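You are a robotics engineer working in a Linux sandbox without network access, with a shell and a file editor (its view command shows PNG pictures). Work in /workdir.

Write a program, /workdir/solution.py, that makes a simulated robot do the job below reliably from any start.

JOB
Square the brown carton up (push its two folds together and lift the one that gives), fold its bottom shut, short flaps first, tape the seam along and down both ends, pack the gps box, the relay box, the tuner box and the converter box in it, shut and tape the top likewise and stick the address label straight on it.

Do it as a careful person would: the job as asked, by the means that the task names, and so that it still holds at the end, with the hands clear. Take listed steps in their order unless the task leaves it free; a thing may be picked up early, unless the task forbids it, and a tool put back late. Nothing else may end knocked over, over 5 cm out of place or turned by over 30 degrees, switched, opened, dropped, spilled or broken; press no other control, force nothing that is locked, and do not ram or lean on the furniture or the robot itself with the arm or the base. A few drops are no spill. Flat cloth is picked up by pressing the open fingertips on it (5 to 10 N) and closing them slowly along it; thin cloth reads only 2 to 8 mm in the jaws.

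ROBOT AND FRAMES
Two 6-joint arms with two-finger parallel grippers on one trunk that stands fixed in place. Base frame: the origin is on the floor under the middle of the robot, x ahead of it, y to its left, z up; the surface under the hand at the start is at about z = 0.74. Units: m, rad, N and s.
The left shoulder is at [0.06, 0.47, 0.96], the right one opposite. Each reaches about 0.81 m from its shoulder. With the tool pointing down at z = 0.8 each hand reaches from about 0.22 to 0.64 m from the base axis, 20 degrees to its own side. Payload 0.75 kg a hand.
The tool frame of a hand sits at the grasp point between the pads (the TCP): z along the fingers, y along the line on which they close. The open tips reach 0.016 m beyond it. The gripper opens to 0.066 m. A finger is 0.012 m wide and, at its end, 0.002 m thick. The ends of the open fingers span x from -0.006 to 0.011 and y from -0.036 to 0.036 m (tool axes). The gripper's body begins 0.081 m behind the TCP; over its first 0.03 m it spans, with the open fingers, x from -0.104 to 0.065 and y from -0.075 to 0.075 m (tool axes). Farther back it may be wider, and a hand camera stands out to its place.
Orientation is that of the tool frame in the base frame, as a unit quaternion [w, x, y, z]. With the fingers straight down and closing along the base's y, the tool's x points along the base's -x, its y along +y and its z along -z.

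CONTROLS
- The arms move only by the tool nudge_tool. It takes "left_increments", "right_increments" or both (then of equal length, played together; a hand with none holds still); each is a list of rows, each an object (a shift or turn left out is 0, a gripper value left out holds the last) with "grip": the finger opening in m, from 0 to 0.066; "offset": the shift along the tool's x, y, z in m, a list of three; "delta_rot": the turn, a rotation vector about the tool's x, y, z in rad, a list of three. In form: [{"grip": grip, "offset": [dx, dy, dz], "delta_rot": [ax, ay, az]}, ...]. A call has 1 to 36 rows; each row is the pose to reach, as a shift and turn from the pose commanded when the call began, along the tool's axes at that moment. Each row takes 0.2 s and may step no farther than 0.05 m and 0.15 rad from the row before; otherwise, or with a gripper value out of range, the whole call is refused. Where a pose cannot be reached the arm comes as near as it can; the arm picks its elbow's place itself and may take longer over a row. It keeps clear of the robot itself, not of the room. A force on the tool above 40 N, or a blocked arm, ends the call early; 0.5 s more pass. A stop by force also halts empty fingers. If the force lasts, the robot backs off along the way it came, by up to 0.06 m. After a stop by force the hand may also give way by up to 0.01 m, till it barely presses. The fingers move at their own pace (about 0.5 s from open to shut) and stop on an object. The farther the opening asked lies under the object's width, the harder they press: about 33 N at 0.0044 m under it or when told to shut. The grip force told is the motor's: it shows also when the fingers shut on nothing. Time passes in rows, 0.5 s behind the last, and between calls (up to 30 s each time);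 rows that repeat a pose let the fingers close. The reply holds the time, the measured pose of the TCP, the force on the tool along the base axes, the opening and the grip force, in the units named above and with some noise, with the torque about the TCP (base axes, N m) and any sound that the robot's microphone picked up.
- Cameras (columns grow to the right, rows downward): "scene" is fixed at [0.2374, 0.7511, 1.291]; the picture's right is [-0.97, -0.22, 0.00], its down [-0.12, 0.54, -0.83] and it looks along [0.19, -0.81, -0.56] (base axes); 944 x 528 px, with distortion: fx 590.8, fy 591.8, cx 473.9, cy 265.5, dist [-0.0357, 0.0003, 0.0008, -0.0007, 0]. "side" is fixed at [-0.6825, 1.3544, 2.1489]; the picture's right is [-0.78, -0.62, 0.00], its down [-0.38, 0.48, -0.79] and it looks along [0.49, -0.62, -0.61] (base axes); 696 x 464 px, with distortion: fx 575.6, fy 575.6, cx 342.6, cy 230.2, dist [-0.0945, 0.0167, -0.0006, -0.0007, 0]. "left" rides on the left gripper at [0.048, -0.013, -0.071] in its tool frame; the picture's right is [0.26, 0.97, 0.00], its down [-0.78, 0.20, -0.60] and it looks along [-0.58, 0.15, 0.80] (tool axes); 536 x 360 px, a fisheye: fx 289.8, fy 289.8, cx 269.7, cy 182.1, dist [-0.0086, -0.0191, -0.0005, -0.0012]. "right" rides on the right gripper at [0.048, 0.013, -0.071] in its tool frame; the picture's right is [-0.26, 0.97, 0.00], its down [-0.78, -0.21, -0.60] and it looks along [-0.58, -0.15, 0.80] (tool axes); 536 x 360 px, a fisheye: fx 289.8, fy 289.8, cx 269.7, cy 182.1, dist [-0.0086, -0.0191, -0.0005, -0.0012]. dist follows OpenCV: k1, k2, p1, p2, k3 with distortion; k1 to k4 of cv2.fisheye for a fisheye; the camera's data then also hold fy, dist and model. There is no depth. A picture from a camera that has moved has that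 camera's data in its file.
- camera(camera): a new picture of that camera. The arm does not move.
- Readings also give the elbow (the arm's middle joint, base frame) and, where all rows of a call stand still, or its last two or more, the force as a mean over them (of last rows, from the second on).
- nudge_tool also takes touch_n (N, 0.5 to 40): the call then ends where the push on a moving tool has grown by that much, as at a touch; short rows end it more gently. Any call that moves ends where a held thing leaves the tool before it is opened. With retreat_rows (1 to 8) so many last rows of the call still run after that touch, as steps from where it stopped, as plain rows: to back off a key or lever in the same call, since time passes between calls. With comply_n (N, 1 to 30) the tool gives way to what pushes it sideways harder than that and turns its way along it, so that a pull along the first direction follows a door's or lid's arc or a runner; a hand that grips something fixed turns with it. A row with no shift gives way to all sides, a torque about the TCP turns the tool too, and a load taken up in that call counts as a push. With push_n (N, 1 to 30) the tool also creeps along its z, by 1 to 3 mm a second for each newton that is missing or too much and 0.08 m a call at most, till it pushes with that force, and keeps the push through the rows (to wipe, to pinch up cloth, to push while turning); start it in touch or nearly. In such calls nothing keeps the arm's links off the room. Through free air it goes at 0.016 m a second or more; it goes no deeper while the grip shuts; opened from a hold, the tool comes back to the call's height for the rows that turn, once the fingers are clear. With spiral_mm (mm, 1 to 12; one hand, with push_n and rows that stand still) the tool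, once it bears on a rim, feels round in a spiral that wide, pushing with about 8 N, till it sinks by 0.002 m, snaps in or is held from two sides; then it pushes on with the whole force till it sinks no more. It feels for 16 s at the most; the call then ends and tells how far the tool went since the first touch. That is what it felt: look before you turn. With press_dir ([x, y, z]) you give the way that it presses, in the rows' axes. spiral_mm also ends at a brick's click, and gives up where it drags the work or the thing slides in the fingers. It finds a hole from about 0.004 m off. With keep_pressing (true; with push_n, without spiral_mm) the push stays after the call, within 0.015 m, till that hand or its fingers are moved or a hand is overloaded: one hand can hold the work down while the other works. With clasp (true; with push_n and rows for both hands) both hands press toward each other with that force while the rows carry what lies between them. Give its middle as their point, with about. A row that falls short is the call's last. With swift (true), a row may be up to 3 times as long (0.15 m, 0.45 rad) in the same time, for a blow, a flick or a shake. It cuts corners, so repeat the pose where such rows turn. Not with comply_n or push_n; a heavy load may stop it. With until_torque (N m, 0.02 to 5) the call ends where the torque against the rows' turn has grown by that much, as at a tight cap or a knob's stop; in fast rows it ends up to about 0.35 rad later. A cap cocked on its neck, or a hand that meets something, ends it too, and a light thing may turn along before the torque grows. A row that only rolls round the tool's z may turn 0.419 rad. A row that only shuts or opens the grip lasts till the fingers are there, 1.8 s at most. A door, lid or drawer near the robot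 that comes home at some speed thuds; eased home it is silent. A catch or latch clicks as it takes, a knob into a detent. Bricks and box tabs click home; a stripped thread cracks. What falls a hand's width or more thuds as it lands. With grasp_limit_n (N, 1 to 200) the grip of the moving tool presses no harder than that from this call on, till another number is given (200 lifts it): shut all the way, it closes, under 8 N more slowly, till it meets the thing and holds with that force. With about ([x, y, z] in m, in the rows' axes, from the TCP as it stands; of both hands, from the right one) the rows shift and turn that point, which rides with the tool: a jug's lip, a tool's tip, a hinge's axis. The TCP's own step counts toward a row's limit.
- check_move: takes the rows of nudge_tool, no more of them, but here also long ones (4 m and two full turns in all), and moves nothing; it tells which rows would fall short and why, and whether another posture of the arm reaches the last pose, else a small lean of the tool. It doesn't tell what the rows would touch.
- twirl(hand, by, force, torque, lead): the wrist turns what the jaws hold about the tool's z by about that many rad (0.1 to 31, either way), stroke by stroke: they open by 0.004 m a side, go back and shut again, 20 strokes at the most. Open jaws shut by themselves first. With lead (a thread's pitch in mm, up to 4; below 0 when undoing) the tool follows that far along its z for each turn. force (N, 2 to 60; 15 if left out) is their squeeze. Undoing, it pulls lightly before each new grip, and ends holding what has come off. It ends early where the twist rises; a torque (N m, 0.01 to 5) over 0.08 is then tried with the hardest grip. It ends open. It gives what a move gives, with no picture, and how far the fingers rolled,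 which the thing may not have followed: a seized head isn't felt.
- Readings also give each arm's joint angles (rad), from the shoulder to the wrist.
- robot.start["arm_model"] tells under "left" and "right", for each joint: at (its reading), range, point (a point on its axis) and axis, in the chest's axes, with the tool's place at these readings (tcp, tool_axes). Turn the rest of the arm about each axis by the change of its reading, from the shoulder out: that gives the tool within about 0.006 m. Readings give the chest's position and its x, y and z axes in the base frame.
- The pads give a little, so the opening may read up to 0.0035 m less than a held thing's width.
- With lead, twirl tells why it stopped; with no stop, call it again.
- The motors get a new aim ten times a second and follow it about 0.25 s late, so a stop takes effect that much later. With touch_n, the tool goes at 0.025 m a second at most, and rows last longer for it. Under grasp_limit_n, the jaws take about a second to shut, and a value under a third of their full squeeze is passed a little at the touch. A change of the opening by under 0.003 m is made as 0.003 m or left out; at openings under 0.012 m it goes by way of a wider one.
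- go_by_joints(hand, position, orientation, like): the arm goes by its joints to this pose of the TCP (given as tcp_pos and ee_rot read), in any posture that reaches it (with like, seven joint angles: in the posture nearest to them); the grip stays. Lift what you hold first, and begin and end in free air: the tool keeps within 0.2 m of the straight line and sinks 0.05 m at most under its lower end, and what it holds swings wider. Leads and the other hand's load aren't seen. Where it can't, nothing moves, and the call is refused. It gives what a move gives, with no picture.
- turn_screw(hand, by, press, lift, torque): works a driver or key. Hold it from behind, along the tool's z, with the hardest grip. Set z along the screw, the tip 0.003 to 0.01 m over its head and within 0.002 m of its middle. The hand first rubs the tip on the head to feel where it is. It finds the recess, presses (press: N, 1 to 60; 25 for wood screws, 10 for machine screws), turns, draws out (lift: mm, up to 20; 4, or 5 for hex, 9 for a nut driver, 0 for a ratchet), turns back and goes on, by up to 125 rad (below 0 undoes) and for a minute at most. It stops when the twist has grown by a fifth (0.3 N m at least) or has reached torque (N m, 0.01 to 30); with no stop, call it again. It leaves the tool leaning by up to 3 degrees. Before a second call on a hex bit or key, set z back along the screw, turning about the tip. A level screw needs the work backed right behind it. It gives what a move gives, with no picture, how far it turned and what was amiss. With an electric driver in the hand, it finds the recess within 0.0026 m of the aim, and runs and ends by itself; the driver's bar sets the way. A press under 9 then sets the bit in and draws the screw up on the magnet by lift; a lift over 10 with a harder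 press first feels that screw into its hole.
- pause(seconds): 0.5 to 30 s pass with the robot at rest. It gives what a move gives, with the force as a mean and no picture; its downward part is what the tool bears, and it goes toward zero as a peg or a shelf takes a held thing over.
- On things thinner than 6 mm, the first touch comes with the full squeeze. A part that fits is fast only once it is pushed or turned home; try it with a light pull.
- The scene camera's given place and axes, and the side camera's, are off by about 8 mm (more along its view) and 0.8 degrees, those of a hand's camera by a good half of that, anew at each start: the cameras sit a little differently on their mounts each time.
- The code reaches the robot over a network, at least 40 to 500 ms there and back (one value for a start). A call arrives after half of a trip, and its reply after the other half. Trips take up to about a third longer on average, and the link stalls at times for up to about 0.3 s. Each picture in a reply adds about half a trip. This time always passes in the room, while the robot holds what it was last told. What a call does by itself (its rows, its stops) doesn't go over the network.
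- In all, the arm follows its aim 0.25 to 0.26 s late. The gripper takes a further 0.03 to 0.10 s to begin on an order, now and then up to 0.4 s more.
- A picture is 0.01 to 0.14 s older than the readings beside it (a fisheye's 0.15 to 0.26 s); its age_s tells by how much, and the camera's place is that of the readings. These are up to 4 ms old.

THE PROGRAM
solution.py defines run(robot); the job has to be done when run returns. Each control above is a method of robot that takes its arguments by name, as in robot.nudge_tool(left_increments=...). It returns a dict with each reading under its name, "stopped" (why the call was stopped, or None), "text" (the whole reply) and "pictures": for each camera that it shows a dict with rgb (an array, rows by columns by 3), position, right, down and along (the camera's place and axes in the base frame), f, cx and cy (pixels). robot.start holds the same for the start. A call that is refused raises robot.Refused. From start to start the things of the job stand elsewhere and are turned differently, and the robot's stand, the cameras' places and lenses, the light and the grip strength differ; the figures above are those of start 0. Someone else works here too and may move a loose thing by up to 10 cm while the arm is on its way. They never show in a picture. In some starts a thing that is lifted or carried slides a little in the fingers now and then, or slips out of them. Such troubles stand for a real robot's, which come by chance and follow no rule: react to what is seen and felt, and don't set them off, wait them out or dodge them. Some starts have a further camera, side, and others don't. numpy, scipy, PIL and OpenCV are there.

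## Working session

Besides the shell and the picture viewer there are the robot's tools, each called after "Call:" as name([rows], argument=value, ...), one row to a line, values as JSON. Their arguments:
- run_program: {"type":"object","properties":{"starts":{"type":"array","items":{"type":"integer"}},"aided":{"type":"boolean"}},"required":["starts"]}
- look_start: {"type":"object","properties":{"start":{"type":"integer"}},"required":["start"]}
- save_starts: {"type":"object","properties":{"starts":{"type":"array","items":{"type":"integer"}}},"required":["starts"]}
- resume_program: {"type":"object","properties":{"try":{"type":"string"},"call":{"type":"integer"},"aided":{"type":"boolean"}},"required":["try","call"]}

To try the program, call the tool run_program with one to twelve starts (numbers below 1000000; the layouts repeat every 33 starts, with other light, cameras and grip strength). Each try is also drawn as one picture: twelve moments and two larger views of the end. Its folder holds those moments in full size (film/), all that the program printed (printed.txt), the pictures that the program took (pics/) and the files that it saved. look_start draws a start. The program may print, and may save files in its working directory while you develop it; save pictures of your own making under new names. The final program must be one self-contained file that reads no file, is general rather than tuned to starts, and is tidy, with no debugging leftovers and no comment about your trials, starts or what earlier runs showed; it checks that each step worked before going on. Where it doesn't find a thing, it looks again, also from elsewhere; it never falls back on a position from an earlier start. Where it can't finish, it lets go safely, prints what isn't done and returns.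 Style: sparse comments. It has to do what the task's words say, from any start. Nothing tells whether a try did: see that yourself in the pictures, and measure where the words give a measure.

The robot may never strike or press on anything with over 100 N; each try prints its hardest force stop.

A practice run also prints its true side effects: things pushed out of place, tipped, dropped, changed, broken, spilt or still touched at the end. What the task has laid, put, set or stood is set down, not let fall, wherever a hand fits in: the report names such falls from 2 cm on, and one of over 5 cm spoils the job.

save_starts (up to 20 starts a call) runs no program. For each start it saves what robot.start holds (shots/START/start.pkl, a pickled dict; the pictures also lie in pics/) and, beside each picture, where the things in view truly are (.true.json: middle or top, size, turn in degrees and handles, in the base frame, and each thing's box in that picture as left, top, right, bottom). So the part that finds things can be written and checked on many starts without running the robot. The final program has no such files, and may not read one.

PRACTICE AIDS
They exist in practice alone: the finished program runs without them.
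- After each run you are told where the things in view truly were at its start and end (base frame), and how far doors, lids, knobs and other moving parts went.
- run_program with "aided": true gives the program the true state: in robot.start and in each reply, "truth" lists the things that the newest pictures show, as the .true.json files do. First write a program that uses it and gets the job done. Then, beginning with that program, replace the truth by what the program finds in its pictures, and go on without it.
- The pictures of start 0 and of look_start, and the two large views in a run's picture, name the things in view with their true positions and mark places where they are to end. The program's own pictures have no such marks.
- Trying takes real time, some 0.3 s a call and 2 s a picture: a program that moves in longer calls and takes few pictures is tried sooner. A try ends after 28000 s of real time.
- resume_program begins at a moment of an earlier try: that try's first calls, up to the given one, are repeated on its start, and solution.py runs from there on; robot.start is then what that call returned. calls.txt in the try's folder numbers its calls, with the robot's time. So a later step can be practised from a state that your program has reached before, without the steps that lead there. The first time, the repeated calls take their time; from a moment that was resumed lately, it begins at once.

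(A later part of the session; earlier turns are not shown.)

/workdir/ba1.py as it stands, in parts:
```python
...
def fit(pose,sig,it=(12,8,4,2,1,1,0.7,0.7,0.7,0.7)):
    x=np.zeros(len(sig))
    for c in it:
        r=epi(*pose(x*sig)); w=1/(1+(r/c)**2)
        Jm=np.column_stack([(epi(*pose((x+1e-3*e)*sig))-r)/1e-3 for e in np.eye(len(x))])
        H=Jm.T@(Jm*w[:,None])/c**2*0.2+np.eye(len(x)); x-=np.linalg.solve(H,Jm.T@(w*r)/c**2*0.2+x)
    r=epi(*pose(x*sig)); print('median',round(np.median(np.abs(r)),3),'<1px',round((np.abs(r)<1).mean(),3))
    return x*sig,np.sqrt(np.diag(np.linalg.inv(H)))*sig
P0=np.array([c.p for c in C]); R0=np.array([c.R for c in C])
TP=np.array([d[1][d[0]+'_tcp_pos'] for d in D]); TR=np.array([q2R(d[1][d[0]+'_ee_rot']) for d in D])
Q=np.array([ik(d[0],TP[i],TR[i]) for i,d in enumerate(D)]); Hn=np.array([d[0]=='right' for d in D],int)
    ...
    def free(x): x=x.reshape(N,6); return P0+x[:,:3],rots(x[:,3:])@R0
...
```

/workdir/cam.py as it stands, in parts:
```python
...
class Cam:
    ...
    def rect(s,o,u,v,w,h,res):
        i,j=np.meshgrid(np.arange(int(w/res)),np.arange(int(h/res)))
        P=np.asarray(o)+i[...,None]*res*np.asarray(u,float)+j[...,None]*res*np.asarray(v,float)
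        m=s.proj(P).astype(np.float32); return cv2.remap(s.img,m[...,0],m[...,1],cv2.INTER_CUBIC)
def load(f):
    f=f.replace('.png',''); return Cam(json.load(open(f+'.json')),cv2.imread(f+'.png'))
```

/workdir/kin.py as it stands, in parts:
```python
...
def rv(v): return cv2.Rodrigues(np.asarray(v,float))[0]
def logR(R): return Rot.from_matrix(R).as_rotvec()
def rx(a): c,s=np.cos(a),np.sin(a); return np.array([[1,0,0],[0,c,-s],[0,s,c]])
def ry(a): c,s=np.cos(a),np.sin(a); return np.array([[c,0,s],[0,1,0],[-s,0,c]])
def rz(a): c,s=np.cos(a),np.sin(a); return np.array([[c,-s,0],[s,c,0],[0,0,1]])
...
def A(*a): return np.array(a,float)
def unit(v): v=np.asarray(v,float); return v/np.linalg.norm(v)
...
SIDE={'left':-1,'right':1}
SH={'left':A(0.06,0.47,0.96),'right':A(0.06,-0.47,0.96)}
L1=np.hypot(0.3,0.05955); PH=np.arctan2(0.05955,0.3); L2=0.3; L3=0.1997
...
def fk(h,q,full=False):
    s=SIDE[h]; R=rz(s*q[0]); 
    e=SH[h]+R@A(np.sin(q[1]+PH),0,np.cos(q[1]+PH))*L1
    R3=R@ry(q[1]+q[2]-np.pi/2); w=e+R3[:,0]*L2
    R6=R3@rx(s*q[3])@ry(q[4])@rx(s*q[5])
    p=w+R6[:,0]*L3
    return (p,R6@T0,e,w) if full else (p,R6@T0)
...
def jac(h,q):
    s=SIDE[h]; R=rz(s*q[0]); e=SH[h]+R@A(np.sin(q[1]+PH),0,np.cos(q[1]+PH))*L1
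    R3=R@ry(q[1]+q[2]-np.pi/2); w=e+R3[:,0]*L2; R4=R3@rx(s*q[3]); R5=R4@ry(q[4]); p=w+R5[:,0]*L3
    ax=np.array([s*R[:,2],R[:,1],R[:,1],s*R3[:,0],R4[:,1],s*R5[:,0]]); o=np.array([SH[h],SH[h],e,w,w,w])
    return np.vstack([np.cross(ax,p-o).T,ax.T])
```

```bash
cd /workdir; cat > ba2.py <<'EOF'
from ba1 import *
def frames(h,q):
    s=SIDE[h]; R=rz(s*q[0]); e=SH[h]+R@A(np.sin(q[1]+PH),0,np.cos(q[1]+PH))*L1
    R3=R@ry(q[1]+q[2]-np.pi/2); w=e+R3[:,0]*L2; R4=R3@rx(s*q[3]); R5=R4@ry(q[4]); R6=R5@rx(s*q[5])
    return [(SH[h],np.eye(3)),(SH[h],R),(e,R@ry(q[1])),(w,R3),(w,R4),(w,R5),(w+R5[:,0]*L3,R6)]
def grav(h,q):
    F=frames(h,q); Jm=jac(h,q); e,w,p=F[2][0],F[3][0],F[6][0]
    o=[SH[h],SH[h],e,w,w,w]; ms=[(0.8,SH[h]*.3+e*.7,1),(0.75,(e+w)/2,2),(0.1,w,4),(0.6,w*0.45+p*0.55,5)]
    return A(*[sum(np.cross(c-o[j],A(0,0,-9.81*m))@Jm[3:,j] for m,c,l in ms if l>=j) for j in range(6)])
G=np.array([grav(d[0],Q[i]) for i,d in enumerate(D)])
FR=[frames(d[0],Q[i]) for i,d in enumerate(D)]
DQ=np.sign(Q-np.roll(Q,1,0))
def model(terms):
    sig=[]; 
    S={'off':[.05]*6,'cam':[.005]*3+[.01]*3,'grav':[.005]*6,'lash':[.005]*6,'gain':[.01]*6,'harm':[.01]*12,'geo':([.001]*3+[.003]*3)*6,'base':[.002]*3+[.005]*3,'dir':[.003]*6}
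    n=sum(len(S[t]) for t in terms)
    def pose(x):
        X=x.reshape(2,n); P=[];R=[]
        for i,d in enumerate(D):
            v=X[Hn[i]]; k=0; T={}
            for t in terms: T[t]=v[k:k+len(S[t])]; k+=len(S[t])
            dq=T['off']+T.get('grav',0)*G[i]+T.get('lash',0)*np.tanh(G[i]/0.1)+T.get('gain',0)*(Q[i]-A(.6,.3,1.6,0,1.2,0))+T.get('dir',0)*DQ[i]
            if 'harm' in T: dq=dq+T['harm'][:6]*np.sin(Q[i])+T['harm'][6:]*np.cos(Q[i])
            p,M=fk(d[0],Q[i]+dq)
            g=T.get('geo',T.get('base',np.zeros(0))).reshape(-1,6)
            for (o,F),gg in zip(FR[i],g):
                w=F@gg[3:]; p=p+F@gg[:3]+np.cross(w,p-o); M=rv(w)@M
            P.append(p+M@(TR[i].T@(P0[i]-TP[i])+T['cam'][:3])); R.append(M@rv(T['cam'][3:])@TR[i].T@R0[i])
        return np.array(P),np.array(R)
    print(terms,end=' ')
    x,s=fit(pose,np.tile(np.concatenate([S[t] for t in terms]),2),it=(8,3,1,0.7,0.7)); X=x.reshape(2,n); s=s.reshape(2,n); k=0
    for t in terms:
        m=len(S[t]); print('   ',t,(X[0,k:k+m]*1000).round(1),(X[1,k:k+m]*1000).round(1),'+-',(s[0,k:k+m]*1000).round(1)) if t!='geo' else 0; k+=m
    P,R=pose(x); Pf,Rf,sf=pickle.load(open(sys.argv[1]+'/free.pkl','rb'))
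    a,b=P-P.mean(0),Pf-Pf.mean(0); W=Rot.align_vectors(a,b)[0].as_matrix(); sc=np.sqrt((a*a).sum()/(b*b).sum())
    print('    vs free: pos mm',np.median(np.linalg.norm(a-sc*b@W.T,axis=1))*1000,'rot deg',np.median([np.degrees(np.linalg.norm(logR(R[i].T@W@Rf[i]))) for i in range(N)]))
for t in sys.argv[2:]: model(['off','cam']+[k for k in t.split(',') if k])
EOF
time python3 ba2.py runs/026_start0 '' grav lash gain harm base dir grav,lash,harm,dir
```

```text
['off', 'cam'] median 0.242 <1px 0.895
    off [ 18.1  -3.7  -0.4 -32.6   9.5   4.8] [-19.1   1.2 -12.   33.5  61.9 -33.6] +- [0.3 0.5 0.5 0.2 0.3 9.7]
    cam [ 2.5 -0.6  2.  -8.3 -5.8 -0.9] [ 2.6  2.  -7.4 -2.8 -6.2 -2.7] +- [0.2 0.5 0.2 0.3 0.3 9.7]
    vs free: pos mm 1.2933123855095665 rot deg 0.2049690416897903
['off', 'cam', 'grav'] median 0.23 <1px 0.9
    off [ 20.4  -3.7   0.9 -32.4   9.9   5.5] [-18.9  -5.7  -0.8  33.8  62.3 -33.7] +- [0.5 1.4 1.1 0.2 0.3 9.8]
    cam [ 2.7 -0.7  1.7 -8.2 -6.1 -0.7] [ 2.5  2.1 -7.8 -3.2 -6.7 -1.8] +- [0.2 0.5 0.3 0.3 0.3 9.7]
    grav [ 0.  -0.  -0.5 -1.5 -1.4  0. ] [ 0.   0.2 -1.7  1.7 -1.8  0. ] +- [5.  0.1 0.2 0.6 0.6 5. ]
    vs free: pos mm 1.205826918265646 rot deg 0.24619940860492895
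['off', 'cam', 'lash'] median 0.236 <1px 0.899
    off [ 19.4  -3.6  -0.3 -32.4   9.4   5.2] [-19.1  -0.9  -9.5  33.6  62.  -33.9] +- [0.4 5.  5.  0.2 0.3 9.8]
    cam [ 2.5 -0.6  2.  -8.2 -5.8 -0.8] [ 2.6  1.8 -7.8 -3.2 -6.1 -2.3] +- [0.2 0.5 0.2 0.3 0.3 9.7]
    lash [ 0.  -0.   0.  -0.1 -0.1  0. ] [ 0.  -0.  -0.1  1.3 -0.5  0. ] +- [5.  5.  5.  0.2 0.1 5. ]
    vs free: pos mm 1.3158648787972964 rot deg 0.2411154943713702
['off', 'cam', 'gain'] median 0.235 <1px 0.897
    off [ 19.   -5.2  -0.2 -32.4  10.3   5.3] [-19.8  -4.1  -6.7  33.6  61.8 -33.7] +- [0.6 1.3 1.3 0.2 0.6 9.8]
    cam [ 2.7 -0.6  2.1 -8.1 -5.8 -0.7] [ 2.7  2.1 -7.7 -2.8 -6.2 -2.5] +- [0.2 0.5 0.3 0.3 0.3 9.7]
    gain [ 1.5  2.5  2.1  0.1  0.2 -0.3] [ 0.1  2.1 -0.2 -0.2  0.2  0.3] +- [0.8 0.8 0.7 0.2 0.6 0.2]
    vs free: pos mm 1.2291192757724885 rot deg 0.23491363975517582
['off', 'cam', 'harm'] median 0.216 <1px 0.902
    off [ 21.   -3.3  -1.5 -32.8   7.6   4.1] [-23.7  -6.   -6.3  32.1  60.6 -35.1] +- [1.5 2.  1.7 0.2 1.8 9.8]
    cam [ 2.4 -0.6  2.1 -8.2 -5.5 -0.6] [ 2.2  1.9 -7.8 -3.  -5.3 -1.7] +- [0.2 0.5 0.3 0.3 0.3 9.7]
    harm [-0.3  1.9 -0.8  0.4  3.  -0.7 -1.8 -0.8 -2.5  0.8  0.6  1.4] [ 2.2  1.7  0.7 -1.4  0.6 -0.1  2.3  0.7  0.6  2.9  0.5  0.9] +- [1.1 0.9 0.9 0.3 1.9 0.3 1.3 1.5 0.8 0.2 0.7 0.5]
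    vs free: pos mm 1.3583756889541292 rot deg 0.23891867686015777
['off', 'cam', 'base'] median 0.233 <1px 0.897
    off [ 18.4  -3.1  -0.1 -32.2   9.3   5.9] [-18.9  -1.5 -11.2  33.2  61.9 -34.1] +- [5.8 0.8 0.5 0.2 0.3 9.8]
    cam [ 2.5 -0.6  2.  -8.1 -5.6 -0.6] [ 2.4  2.  -7.4 -2.7 -5.8 -2.2] +- [0.2 0.5 0.2 0.3 0.3 9.7]
    base [-0.1  0.1 -0.3  1.4 -2.6 -0.1] [ 0.1 -0.1  0.3  0.2  2.5 -0.2] +- [2.  1.4 1.8 2.3 3.6 5. ]
    vs free: pos mm 1.2267925363480576 rot deg 0.2499292478936115
['off', 'cam', 'dir'] median 0.235 <1px 0.902
    off [ 17.6  -2.5  -0.8 -33.    9.7   4.7] [-18.1   2.9 -14.   33.6  62.2 -33.4] +- [0.4 0.7 0.6 0.2 0.3 9.8]
    cam [ 2.5 -0.6  1.8 -8.3 -5.7 -0.7] [ 2.6  2.  -7.  -3.1 -6.8 -2.1] +- [0.2 0.5 0.3 0.3 0.3 9.7]
    dir [-0.1 -0.3 -0.2 -0.1 -0.  -0. ] [-0.7 -0.4  0.4 -0.  -0.   0.1] +- [0.1 0.1 0.1 0.1 0.1 0.2]
    vs free: pos mm 1.2066408221401603 rot deg 0.21782685624912695
['off', 'cam', 'grav', 'lash', 'harm', 'dir'] median 0.203 <1px 0.908
    off [ 21.   -4.    0.8 -32.9   7.2   4.5] [-21.9  -2.5  -2.5  32.9  59.7 -34.7] +- [1.7 6.2 6.3 0.3 2.7 9.8]
    cam [ 2.3 -0.7  2.  -8.4 -5.5 -0.5] [ 2.1  2.  -7.3 -3.  -6.7 -1. ] +- [0.3 0.5 0.4 0.3 0.4 9.7]
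    grav [ 0.   0.1 -0.3 -2.4 -0.9  0. ] [ 0.   0.2 -1.8  0.9 -5.4  0. ] +- [5.  1.  1.1 2.5 1.3 5. ]
    lash [ 0.  -0.   0.   0.1 -0.2  0. ] [ 0.  -0.  -0.   0.5  1.2  0. ] +- [5.  5.  5.  0.4 0.4 5. ]
    harm [-0.8 -0.7 -0.9 -0.3  2.  -0.4 -0.7  0.7  0.1  0.9  1.4  1.1] [ 1.5 -1.7  2.8  0.8  0.8 -1.4  2.6 -2.9  2.1  1.6  2.1  0.2] +- [1.3 5.9 1.2 1.3 2.6 0.4 1.5 2.4 1.3 0.3 1.2 0.5]
    dir [-0.1  0.1  0.   0.  -0.  -0.1] [-0.4 -0.4  0.   0.  -0.1 -0.3] +- [0.1 0.1 0.2 0.1 0.2 0.2]
    vs free: pos mm 1.1527504904802246 rot deg 0.23306505947077882
real	0m10.575s
user	0m14.748s
sys	0m0.151s
```

```bash
cd /workdir; cat >> ba2.py <<'EOF'
EOF
sed -i 's/^    P,R=pose(x); Pf/    P,R=pose(x); pickle.dump((P,R,X),open(sys.argv[1]+"\/model.pkl","wb")); Pf/' ba2.py
for s in 34 68; do python3 ba1.py runs/026_start$s; python3 ba2.py runs/026_start$s base,grav ''; done; python3 ba2.py runs/026_start0 ''
cat > ba3.py <<'EOF'
import pickle,sys
from cam import *
o=[]
for s in (0,34,68):
    D=pickle.load(open('runs/026_start%d/calib.pkl'%s,'rb')); P,R,X=pickle.load(open('runs/026_start%d/model.pkl'%s,'rb'))
    T={t['name']:t for d in D for t in d[3]}
    c=A(*T['brown carton']['centre']); ax=A(*T['brown carton front top flap']['axis']); 
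    v=A(*T['brown carton back wall']['centre'])-A(*T['brown carton left wall']['centre']); v[2]=0; v=unit(v); u=np.cross([0,0,1],v)
    print(s,c,v)
    row=[]
    for h in ('left','right'):
        S=[]
        for i,d in enumerate(D):
            if d[0]!=h: continue
            C=Cam(d[2],d[2]['rgb'][...,::-1].copy()); C.p=P[i]; C.R=R[i]
            im=C.rect(A(c[0],c[1],0.7505)-v*0.15-u*0.15,v,u,0.45,0.3,0.0005).astype(float); im[im.max(2)<50]=np.nan; S.append(im)
        m=np.nan_to_num(np.nanmedian(S,0)).astype(np.uint8)
        for a in (-0.11,0.04,0.26):
            for b in (-0.1255,-0.0505,0.0505,0.1255): cv2.drawMarker(m,(int((a+0.15)/0.0005),int((b+0.15)/0.0005)),(0,255,0),cv2.MARKER_CROSS,12,1)
        row.append(m)
    o.append(np.hstack(row))
cv2.imwrite('v/a.png',np.vstack(o))
EOF
python3 ba3.py 2>/dev/null
```

```text
raw 3.731236394905292
median 0.178 <1px 0.918
['off', 'cam', 'base', 'grav'] median 0.196 <1px 0.915
    off [  2.3   2.6  -2.1  15.3 -17.5  33.4] [ -2.3  -6.4   1.2 -13.2   8.   40.4] +- [5.8 1.9 1.2 0.2 0.3 9.7]
    cam [-0.9  3.8  2.3  1.8 -4.8 -2.5] [ 0.8  4.3  0.8  2.5 -4.6  1.2] +- [0.2 0.5 0.3 0.3 0.3 9.7]
    base [-0.  -0.8  0.4  0.  -3.   0. ] [ 0.   0.8 -0.4 -2.5  3.   0. ] +- [2.  1.4 1.8 2.4 3.6 5. ]
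    grav [ 0.  -0.1 -0.1 -0.8 -0.7  0. ] [ 0.  -0.  -0.6 -1.  -0.1  0. ] +- [5.  0.1 0.2 0.9 0.7 5. ]
    vs free: pos mm 0.757499439726397 rot deg 0.10317614885322962
['off', 'cam'] median 0.224 <1px 0.912
    off [  2.3  -1.7  -1.1  15.5 -17.   32.4] [ -0.3   0.6  -3.3 -12.6   7.8  41.7] +- [0.3 0.5 0.4 0.1 0.3 9.7]
    cam [-0.7  4.1  2.   2.3 -4.8 -3.1] [ 1.1  4.3  0.9  2.7 -5.  -0.1] +- [0.2 0.5 0.2 0.3 0.3 9.7]
    vs free: pos mm 0.8932297916092456 rot deg 0.17416728859682046
raw 2.9900519556780125
median 0.171 <1px 0.929
['off', 'cam', 'base', 'grav'] median 0.192 <1px 0.926
    off [  5.   -2.1  -2.6 -35.1  10.6 -53. ] [  7.5   1.8 -10.2 -11.7   1.2 -22.3] +- [5.8 1.5 1.  0.2 0.3 9.7]
    cam [ 1.4 -0.5 -3.5 -8.9  0.   2.4] [ 1.3 -1.5 -4.5 -1.8 -6.6 -0.6] +- [0.2 0.5 0.2 0.2 0.3 9.7]
    base [ 0.  -2.   0.   2.4  1.9 -0.1] [-0.   2.  -0.  -2.6 -1.8  0.1] +- [2.  1.4 1.8 2.4 3.6 5. ]
    grav [ 0.  -0.2 -0.3 -1.3 -1.2  0. ] [ 0.  -0.1 -0.3 -1.2 -0.7  0. ] +- [5.  0.1 0.3 0.9 0.7 5. ]
    vs free: pos mm 0.6351537146354468 rot deg 0.10741883591805516
['off', 'cam'] median 0.235 <1px 0.923
    off [  7.9  -0.6  -2.6 -34.8   9.6 -50.4] [  9.    2.5 -11.  -11.5   0.8 -23.4] +- [0.3 0.5 0.4 0.2 0.2 9.7]
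    cam [ 1.1 -0.5 -3.1 -8.8  0.7  4.1] [ 1.5 -1.3 -4.6 -1.8 -6.3  0.4] +- [0.2 0.5 0.2 0.2 0.2 9.7]
    vs free: pos mm 1.1541324564147493 rot deg 0.22801129090198496
['off', 'cam'] median 0.242 <1px 0.895
    off [ 18.1  -3.7  -0.4 -32.6   9.5   4.8] [-19.1   1.2 -12.   33.5  61.9 -33.6] +- [0.3 0.5 0.5 0.2 0.3 9.7]
    cam [ 2.5 -0.6  2.  -8.3 -5.8 -0.9] [ 2.6  2.  -7.4 -2.8 -6.2 -2.7] +- [0.2 0.5 0.2 0.3 0.3 9.7]
    vs free: pos mm 1.2933123855095665 rot deg 0.2049690416897903
0 [ 0.408 -0.013  0.742] [ 0. -1.  0.]
34 [0.462 0.041 0.742] [ 0.0813 -0.9967  0.    ]
68 [ 0.441 -0.091  0.742] [ 0.3032 -0.9529  0.    ]
```

View /workdir/v/a.png

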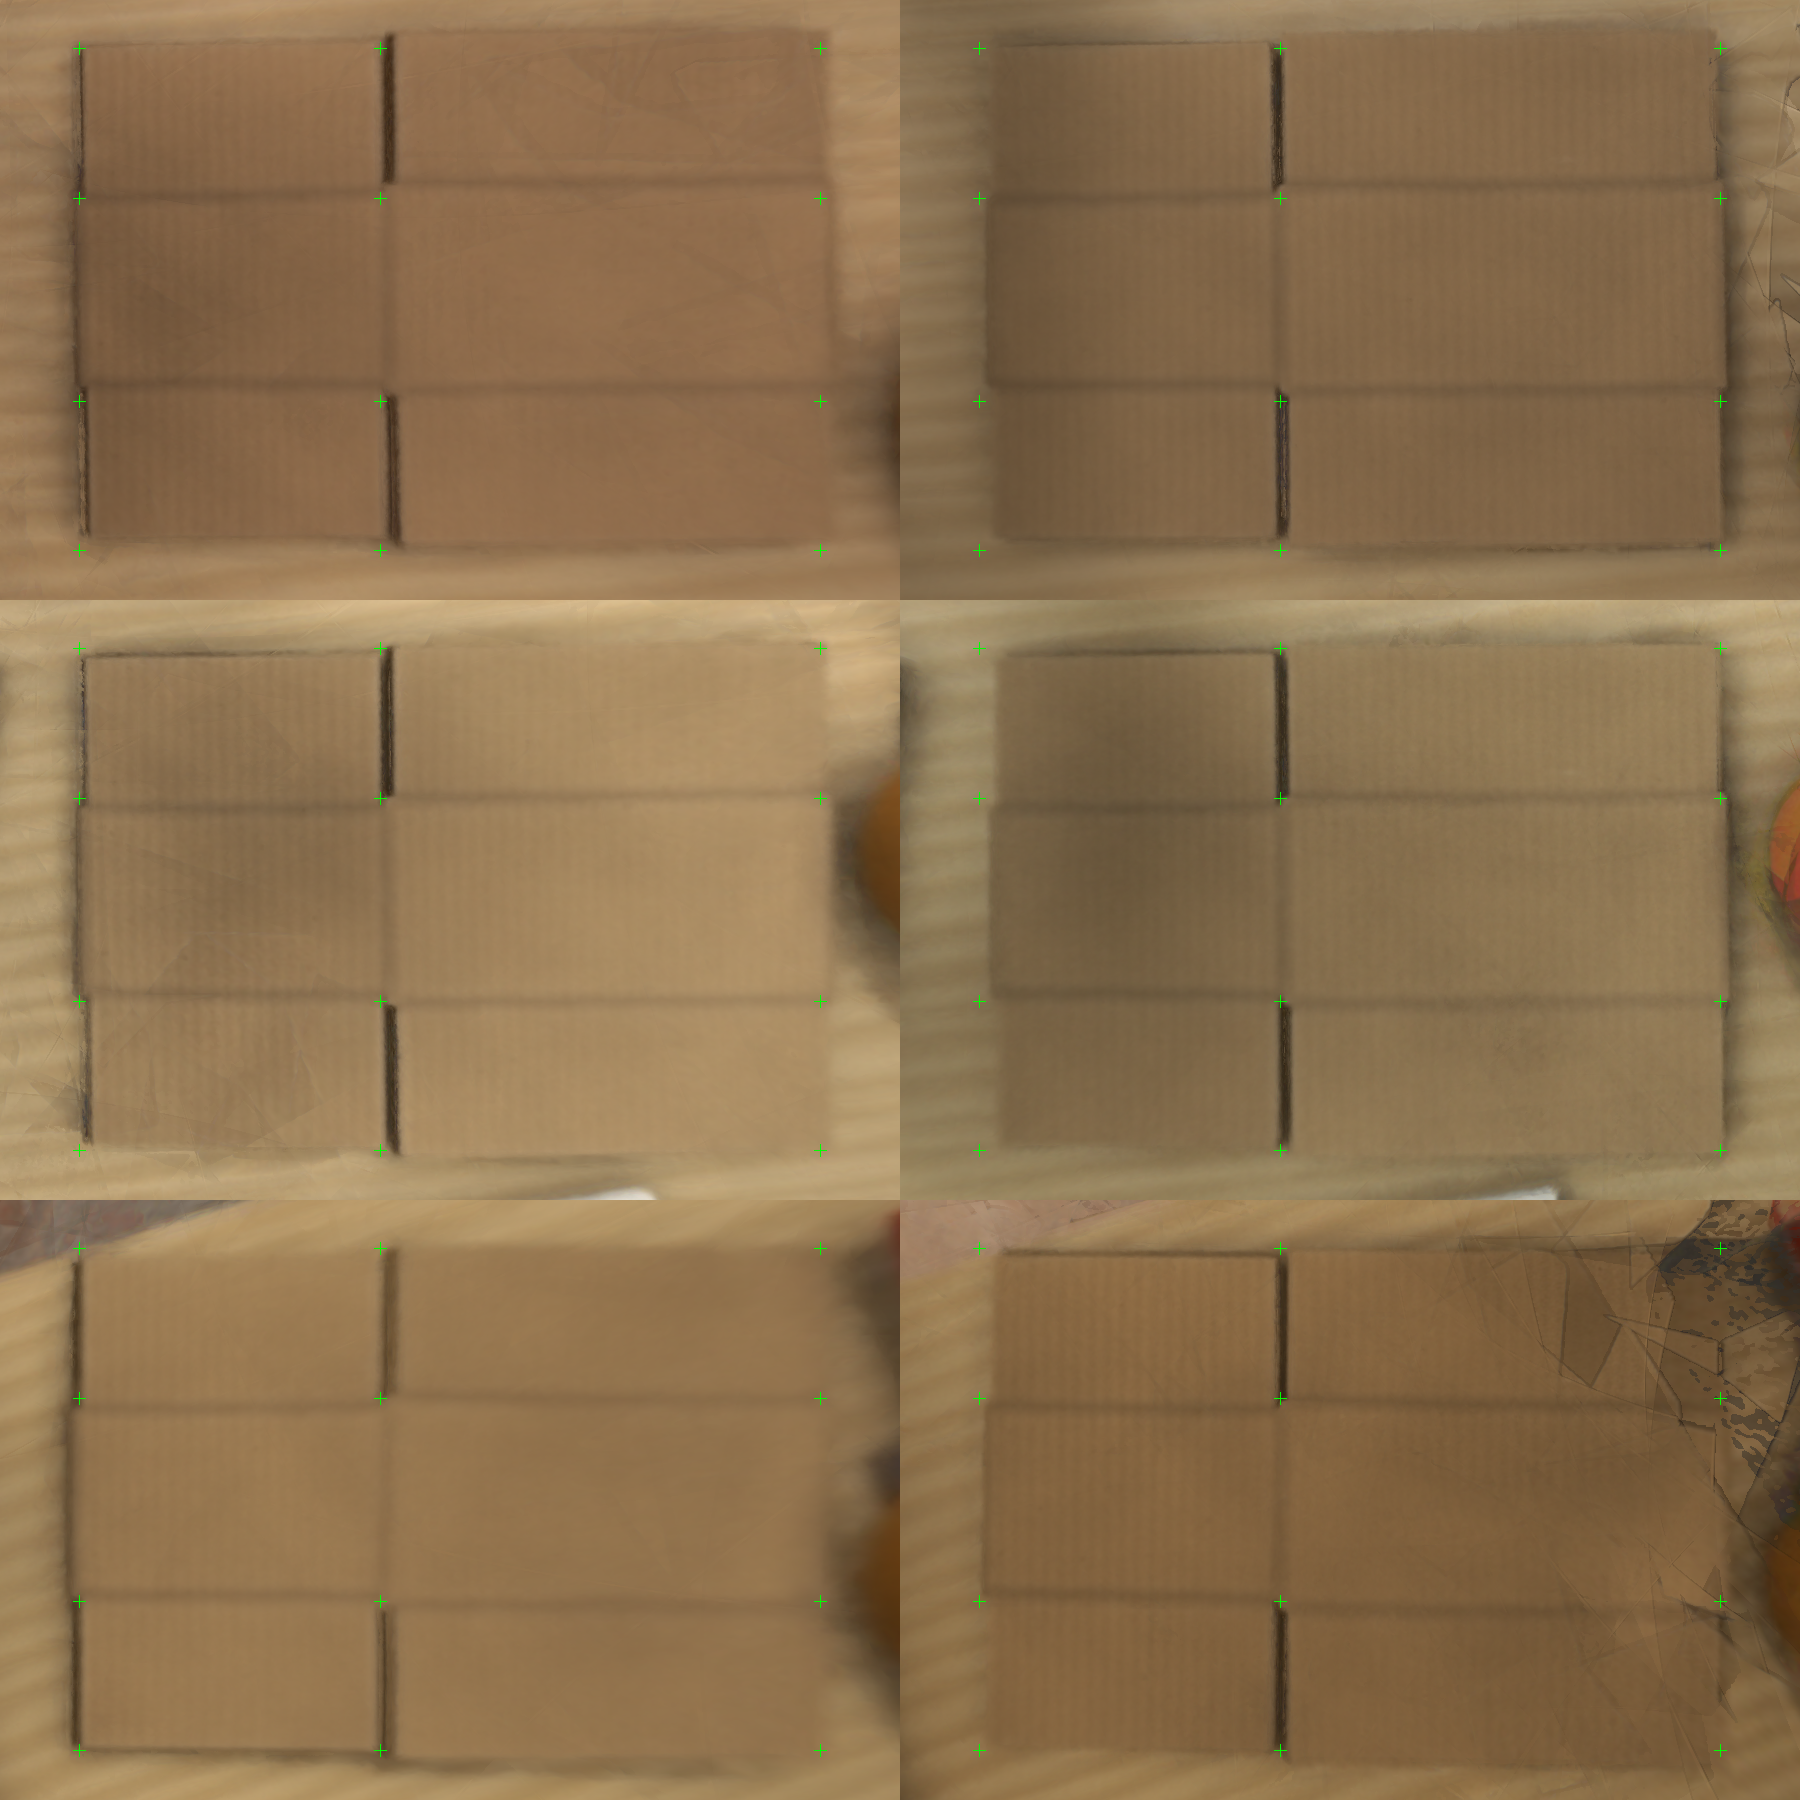

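```bash
cd /workdir; sed -i "s/'dir':\[.003\]\*6}/'dir':[.003]*6,'shift':[.01]*3,'len':[.002]*2,'f':[.01]}/" ba2.py
python3 - <<'EOF'
s=open('ba2.py').read()
s=s.replace("            g=T.get('geo'","            p=p+T.get('shift',0)\n            if 'len' in T: p=p+T['len'][0]*unit(FR[i][2][0]-FR[i][1][0])+T['len'][1]*unit(FR[i][3][0]-FR[i][2][0])\n            g=T.get('geo'")
open('ba2.py','w').write(s)
EOF
for s in 0 34 68; do python3 ba2.py runs/026_start$s shift shift,grav,len shift,grav,lash,dir shift,grav; done; python3 ba3.py 2>/dev/null >/dev/null; python3 -c "
import cv2; a=cv2.imread('v/a.png'); cv2.imwrite('v/a.png',cv2.resize(a,None,fx=.6,fy=.6,interpolation=cv2.INTER_AREA))"
```

```text
['off', 'cam', 'shift'] median 0.242 <1px 0.895
    off [ 15.5  -3.9  -0.3 -32.5   9.5   4.8] [-16.4   1.4 -12.2  33.5  61.9 -33.6] +- [13.8  0.7  0.5  0.2  0.3  9.8]
    cam [ 2.6 -0.6  2.  -8.3 -5.8 -0.9] [ 2.6  2.  -7.4 -2.8 -6.2 -2.7] +- [0.2 0.5 0.2 0.3 0.3 9.7]
    shift [-1.2  0.1 -0.1] [ 1.2 -0.1  0.1] +- [9.6 7.1 7.1]
    vs free: pos mm 1.3001144169945038 rot deg 0.20579422633611238
['off', 'cam', 'shift', 'grav', 'len'] median 0.222 <1px 0.904
    off [ 19.3  -4.3   1.8 -32.3  10.    5.9] [-16.5   1.8  -3.   34.4  62.3 -33.8] +- [13.8  1.9  1.2  0.2  0.4  9.8]
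    cam [ 2.7 -0.6  1.7 -8.1 -6.2 -0.5] [ 2.5  2.1 -8.4 -3.1 -7.1 -1.1] +- [0.3 0.5 0.5 0.3 0.3 9.7]
    shift [-1.3 -0.  -0.3] [1.4 0.  0.3] +- [9.6 7.2 7.1]
    grav [ 0.  -0.  -0.7 -1.9 -1.5  0. ] [ 0.  -0.2 -2.4  1.7 -2.5  0. ] +- [5.  0.1 0.3 0.8 0.6 5. ]
    len [0.6 0. ] [ 0.6 -2.4] +- [1.1 1. ]
    vs free: pos mm 1.2130591861638107 rot deg 0.26357701571185216
['off', 'cam', 'shift', 'grav', 'lash', 'dir'] median 0.21 <1px 0.905
    off [ 17.1  -6.3   2.3 -32.6  10.4   5.6] [-15.1  -5.8  -1.2  33.3  62.3 -34. ] +- [13.9  5.3  5.2  0.2  0.4  9.8]
    cam [ 2.8 -0.6  1.2 -8.  -6.4 -0.7] [ 2.1  2.  -7.2 -3.  -7.1 -1.2] +- [0.2 0.5 0.3 0.3 0.3 9.7]
    shift [-1.3 -0.1 -1.4] [1.3 0.1 1.4] +- [9.6 7.1 7.1]
    grav [ 0.   0.1 -0.6 -4.  -2.8  0. ] [ 0.   0.5 -1.9  0.4 -6.   0. ] +- [5.  0.1 0.3 1.2 1.1 5. ]
    lash [ 0.  -0.1  0.   0.4  0.2  0. ] [ 0.  -0.1 -0.   0.5  2.   0. ] +- [5.  5.  5.  0.4 0.3 5. ]
    dir [-0.2 -0.2 -0.1 -0.1  0.  -0. ] [-0.5 -0.4  0.2  0.2 -0.4 -0.4] +- [0.1 0.1 0.1 0.1 0.1 0.2]
    vs free: pos mm 1.1237851858445338 rot deg 0.24899133758497086
['off', 'cam', 'shift', 'grav'] median 0.228 <1px 0.901
    off [ 17.3  -5.6   2.  -32.3  10.1   5.7] [-15.8  -4.   -1.9  33.7  62.2 -33.9] +- [13.8  1.7  1.2  0.2  0.3  9.8]
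    cam [ 2.8 -0.7  1.4 -8.1 -6.2 -0.7] [ 2.4  2.1 -7.8 -3.  -6.6 -1.8] +- [0.2 0.5 0.3 0.3 0.3 9.7]
    shift [-1.3  0.  -1. ] [ 1.3 -0.   0.9] +- [9.6 7.1 7.1]
    grav [ 0.   0.  -0.7 -2.6 -2.   0. ] [ 0.   0.2 -1.6  1.9 -1.7  0. ] +- [5.  0.1 0.3 0.7 0.6 5. ]
    vs free: pos mm 1.1944057761146993 rot deg 0.23797778553910587
['off', 'cam', 'shift'] median 0.213 <1px 0.914
    off [  1.5   1.2  -2.2  15.  -17.3  32. ] [ -1.8  -2.4  -1.8 -12.8   7.9  40.7] +- [13.9  0.7  0.5  0.2  0.3  9.7]
    cam [-1.   3.8  2.4  1.7 -4.8 -2.9] [ 1.1  4.2  0.8  2.5 -5.   0.7] +- [0.2 0.5 0.2 0.3 0.3 9.7]
    shift [-0.  -0.8  1.6] [ 0.   0.8 -1.6] +- [9.6 7.1 7.1]
    vs free: pos mm 0.7887486445979973 rot deg 0.1844842829059402
['off', 'cam', 'shift', 'grav', 'len'] median 0.206 <1px 0.914
    off [  1.9   0.1  -1.9  15.  -17.1  32.8] [ -1.7  -2.1   1.1 -12.8   7.8  40.7] +- [13.9  1.7  1.1  0.2  0.3  9.7]
    cam [-0.8  3.8  2.1  1.7 -5.1 -2.5] [ 0.9  4.2  0.8  2.5 -4.8  1.1] +- [0.2 0.5 0.5 0.3 0.3 9.7]
    shift [-0.1 -0.8  0.7] [ 0.1  0.8 -0.7] +- [9.6 7.2 7.1]
    grav [ 0.   0.  -0.  -2.1 -1.6  0. ] [ 0.  -0.  -0.7  0.9  0.8  0. ] +- [5.  0.1 0.3 0.7 0.6 5. ]
    len [-0.1  0.2] [ 0.  -0.2] +- [1. 1.]
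    vs free: pos mm 0.6461450857902673 rot deg 0.14581757317948607
['off', 'cam', 'shift', 'grav', 'lash', 'dir'] median 0.201 <1px 0.914
    off [  1.9   0.5  -1.4  14.9 -17.   33.1] [ -1.7  -1.9   0.6 -12.8   7.8  40.7] +- [13.9  5.2  5.1  0.2  0.4  9.7]
    cam [-0.9  3.8  2.2  1.7 -5.1 -2.3] [ 0.9  4.2  1.   2.6 -4.9  1. ] +- [0.2 0.5 0.3 0.3 0.3 9.7]
    shift [-0.1 -0.9  0.4] [ 0.1  0.9 -0.4] +- [9.6 7.1 7.1]
    grav [ 0.  -0.  -0.3 -2.6 -3.   0. ] [ 0.   0.  -0.5  1.6  0.1  0. ] +- [5.  0.1 0.3 1.2 1.  5. ]
    lash [ 0.   0.  -0.  -0.1  0.4  0. ] [ 0.  -0.  -0.  -0.4  0.2  0. ] +- [5.  5.  5.  0.4 0.3 5. ]
    dir [-0.1  0.  -0.1 -0.2  0.   0. ] [-0.1 -0.  -0.1 -0.1 -0.2 -0.1] +- [0.1 0.1 0.1 0.1 0.1 0.2]
    vs free: pos mm 0.6520739278916087 rot deg 0.1424228441698296
['off', 'cam', 'shift', 'grav'] median 0.206 <1px 0.914
    off [  1.8   0.4  -1.8  15.  -17.1  32.8] [ -1.7  -2.5   1.2 -12.8   7.8  40.7] +- [13.9  1.6  1.1  0.2  0.3  9.7]
    cam [-0.8  3.8  2.1  1.7 -5.1 -2.5] [ 0.9  4.2  0.9  2.4 -4.7  1. ] +- [0.2 0.5 0.3 0.3 0.3 9.7]
    shift [-0.  -0.8  0.6] [ 0.1  0.8 -0.6] +- [9.6 7.1 7.1]
    grav [ 0.   0.  -0.1 -2.2 -1.6  0. ] [ 0.   0.  -0.7  0.9  0.9  0. ] +- [5.  0.1 0.2 0.7 0.6 5. ]
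    vs free: pos mm 0.6585555378775135 rot deg 0.149809685719489
['off', 'cam', 'shift'] median 0.209 <1px 0.925
    off [  5.4  -3.   -1.4 -34.9  10.1 -52. ] [  7.5   4.5 -11.5 -12.2   0.9 -23.3] +- [13.9  0.7  0.5  0.2  0.2  9.7]
    cam [ 1.1 -0.4 -3.4 -8.8  0.5  3. ] [ 1.  -1.5 -4.4 -1.4 -6.  -0.4] +- [0.2 0.5 0.2 0.2 0.2 9.7]
    shift [ 0.1 -1.7 -1.3] [-0.1  1.7  1.3] +- [9.6 7.1 7.1]
    vs free: pos mm 0.801836069778628 rot deg 0.22861149665380723
['off', 'cam', 'shift', 'grav', 'len'] median 0.201 <1px 0.926
    off [  5.8   2.5  -4.1 -35.1  10.  -52.8] [  6.6   1.7 -11.2 -12.2   1.2 -23.4] +- [13.9  1.5  1.   0.2  0.3  9.7]
    cam [ 1.2 -0.5 -3.2 -9.   0.4  2.5] [ 1.1 -1.6 -4.2 -1.4 -6.3 -0.4] +- [0.2 0.5 0.5 0.2 0.3 9.7]
    shift [ 0.5 -1.6 -0.1] [-0.5  1.6  0.1] +- [9.6 7.2 7.1]
    grav [ 0.  -0.3 -0.1  1.8  0.8  0. ] [ 0.   0.1  0.2 -1.1 -1.2  0. ] +- [5.  0.1 0.3 0.7 0.6 5. ]
    len [-0.1 -0.6] [0.6 0.5] +- [1. 1.]
    vs free: pos mm 0.7920154452415895 rot deg 0.1792473730656655
['off', 'cam', 'shift', 'grav', 'lash', 'dir'] median 0.198 <1px 0.926
    off [  5.3   1.4  -3.5 -35.2  10.1 -52.4] [  6.9   2.4 -12.7 -12.2   1.  -23.5] +- [13.9  5.2  5.1  0.2  0.3  9.7]
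    cam [ 1.2 -0.4 -3.1 -8.8  0.4  2.9] [ 1.1 -1.5 -4.4 -1.4 -6.3 -0.4] +- [0.2 0.5 0.2 0.3 0.3 9.7]
    shift [ 0.  -2.  -0.2] [-0.   2.   0.2] +- [9.6 7.1 7.1]
    grav [ 0.  -0.3 -0.   1.2  0.6  0. ] [ 0.   0.1  0.5 -0.5 -1.2  0. ] +- [5.  0.1 0.3 1.1 0.9 5. ]
    lash [ 0.   0.  -0.   0.2  0.1  0. ] [ 0.   0.  -0.1 -0.2  0.1  0. ] +- [5.  5.  5.  0.3 0.2 5. ]
    dir [-0.  -0.2 -0.2 -0.2  0.  -0.2] [-0.1 -0.   0.1 -0.1 -0.1 -0. ] +- [0.1 0.1 0.1 0.1 0.1 0.2]
    vs free: pos mm 0.7330226696570743 rot deg 0.173785840344592
['off', 'cam', 'shift', 'grav'] median 0.202 <1px 0.926
    off [  5.5   1.6  -4.  -35.1  10.  -52.7] [  6.7   2.  -11.3 -12.2   1.1 -23.4] +- [13.9  1.3  1.   0.2  0.3  9.7]
    cam [ 1.2 -0.5 -3.  -9.   0.5  2.7] [ 1.2 -1.5 -4.6 -1.5 -6.3 -0.4] +- [0.2 0.5 0.2 0.2 0.3 9.7]
    shift [ 0.  -1.9  0.1] [-0.   1.9 -0. ] +- [9.6 7.1 7.1]
    grav [ 0.  -0.2  0.1  2.   0.8  0. ] [ 0.   0.1  0.2 -1.2 -1.1  0. ] +- [5.  0.1 0.3 0.7 0.6 5. ]
    vs free: pos mm 0.7397003949327274 rot deg 0.1737799670672443
```

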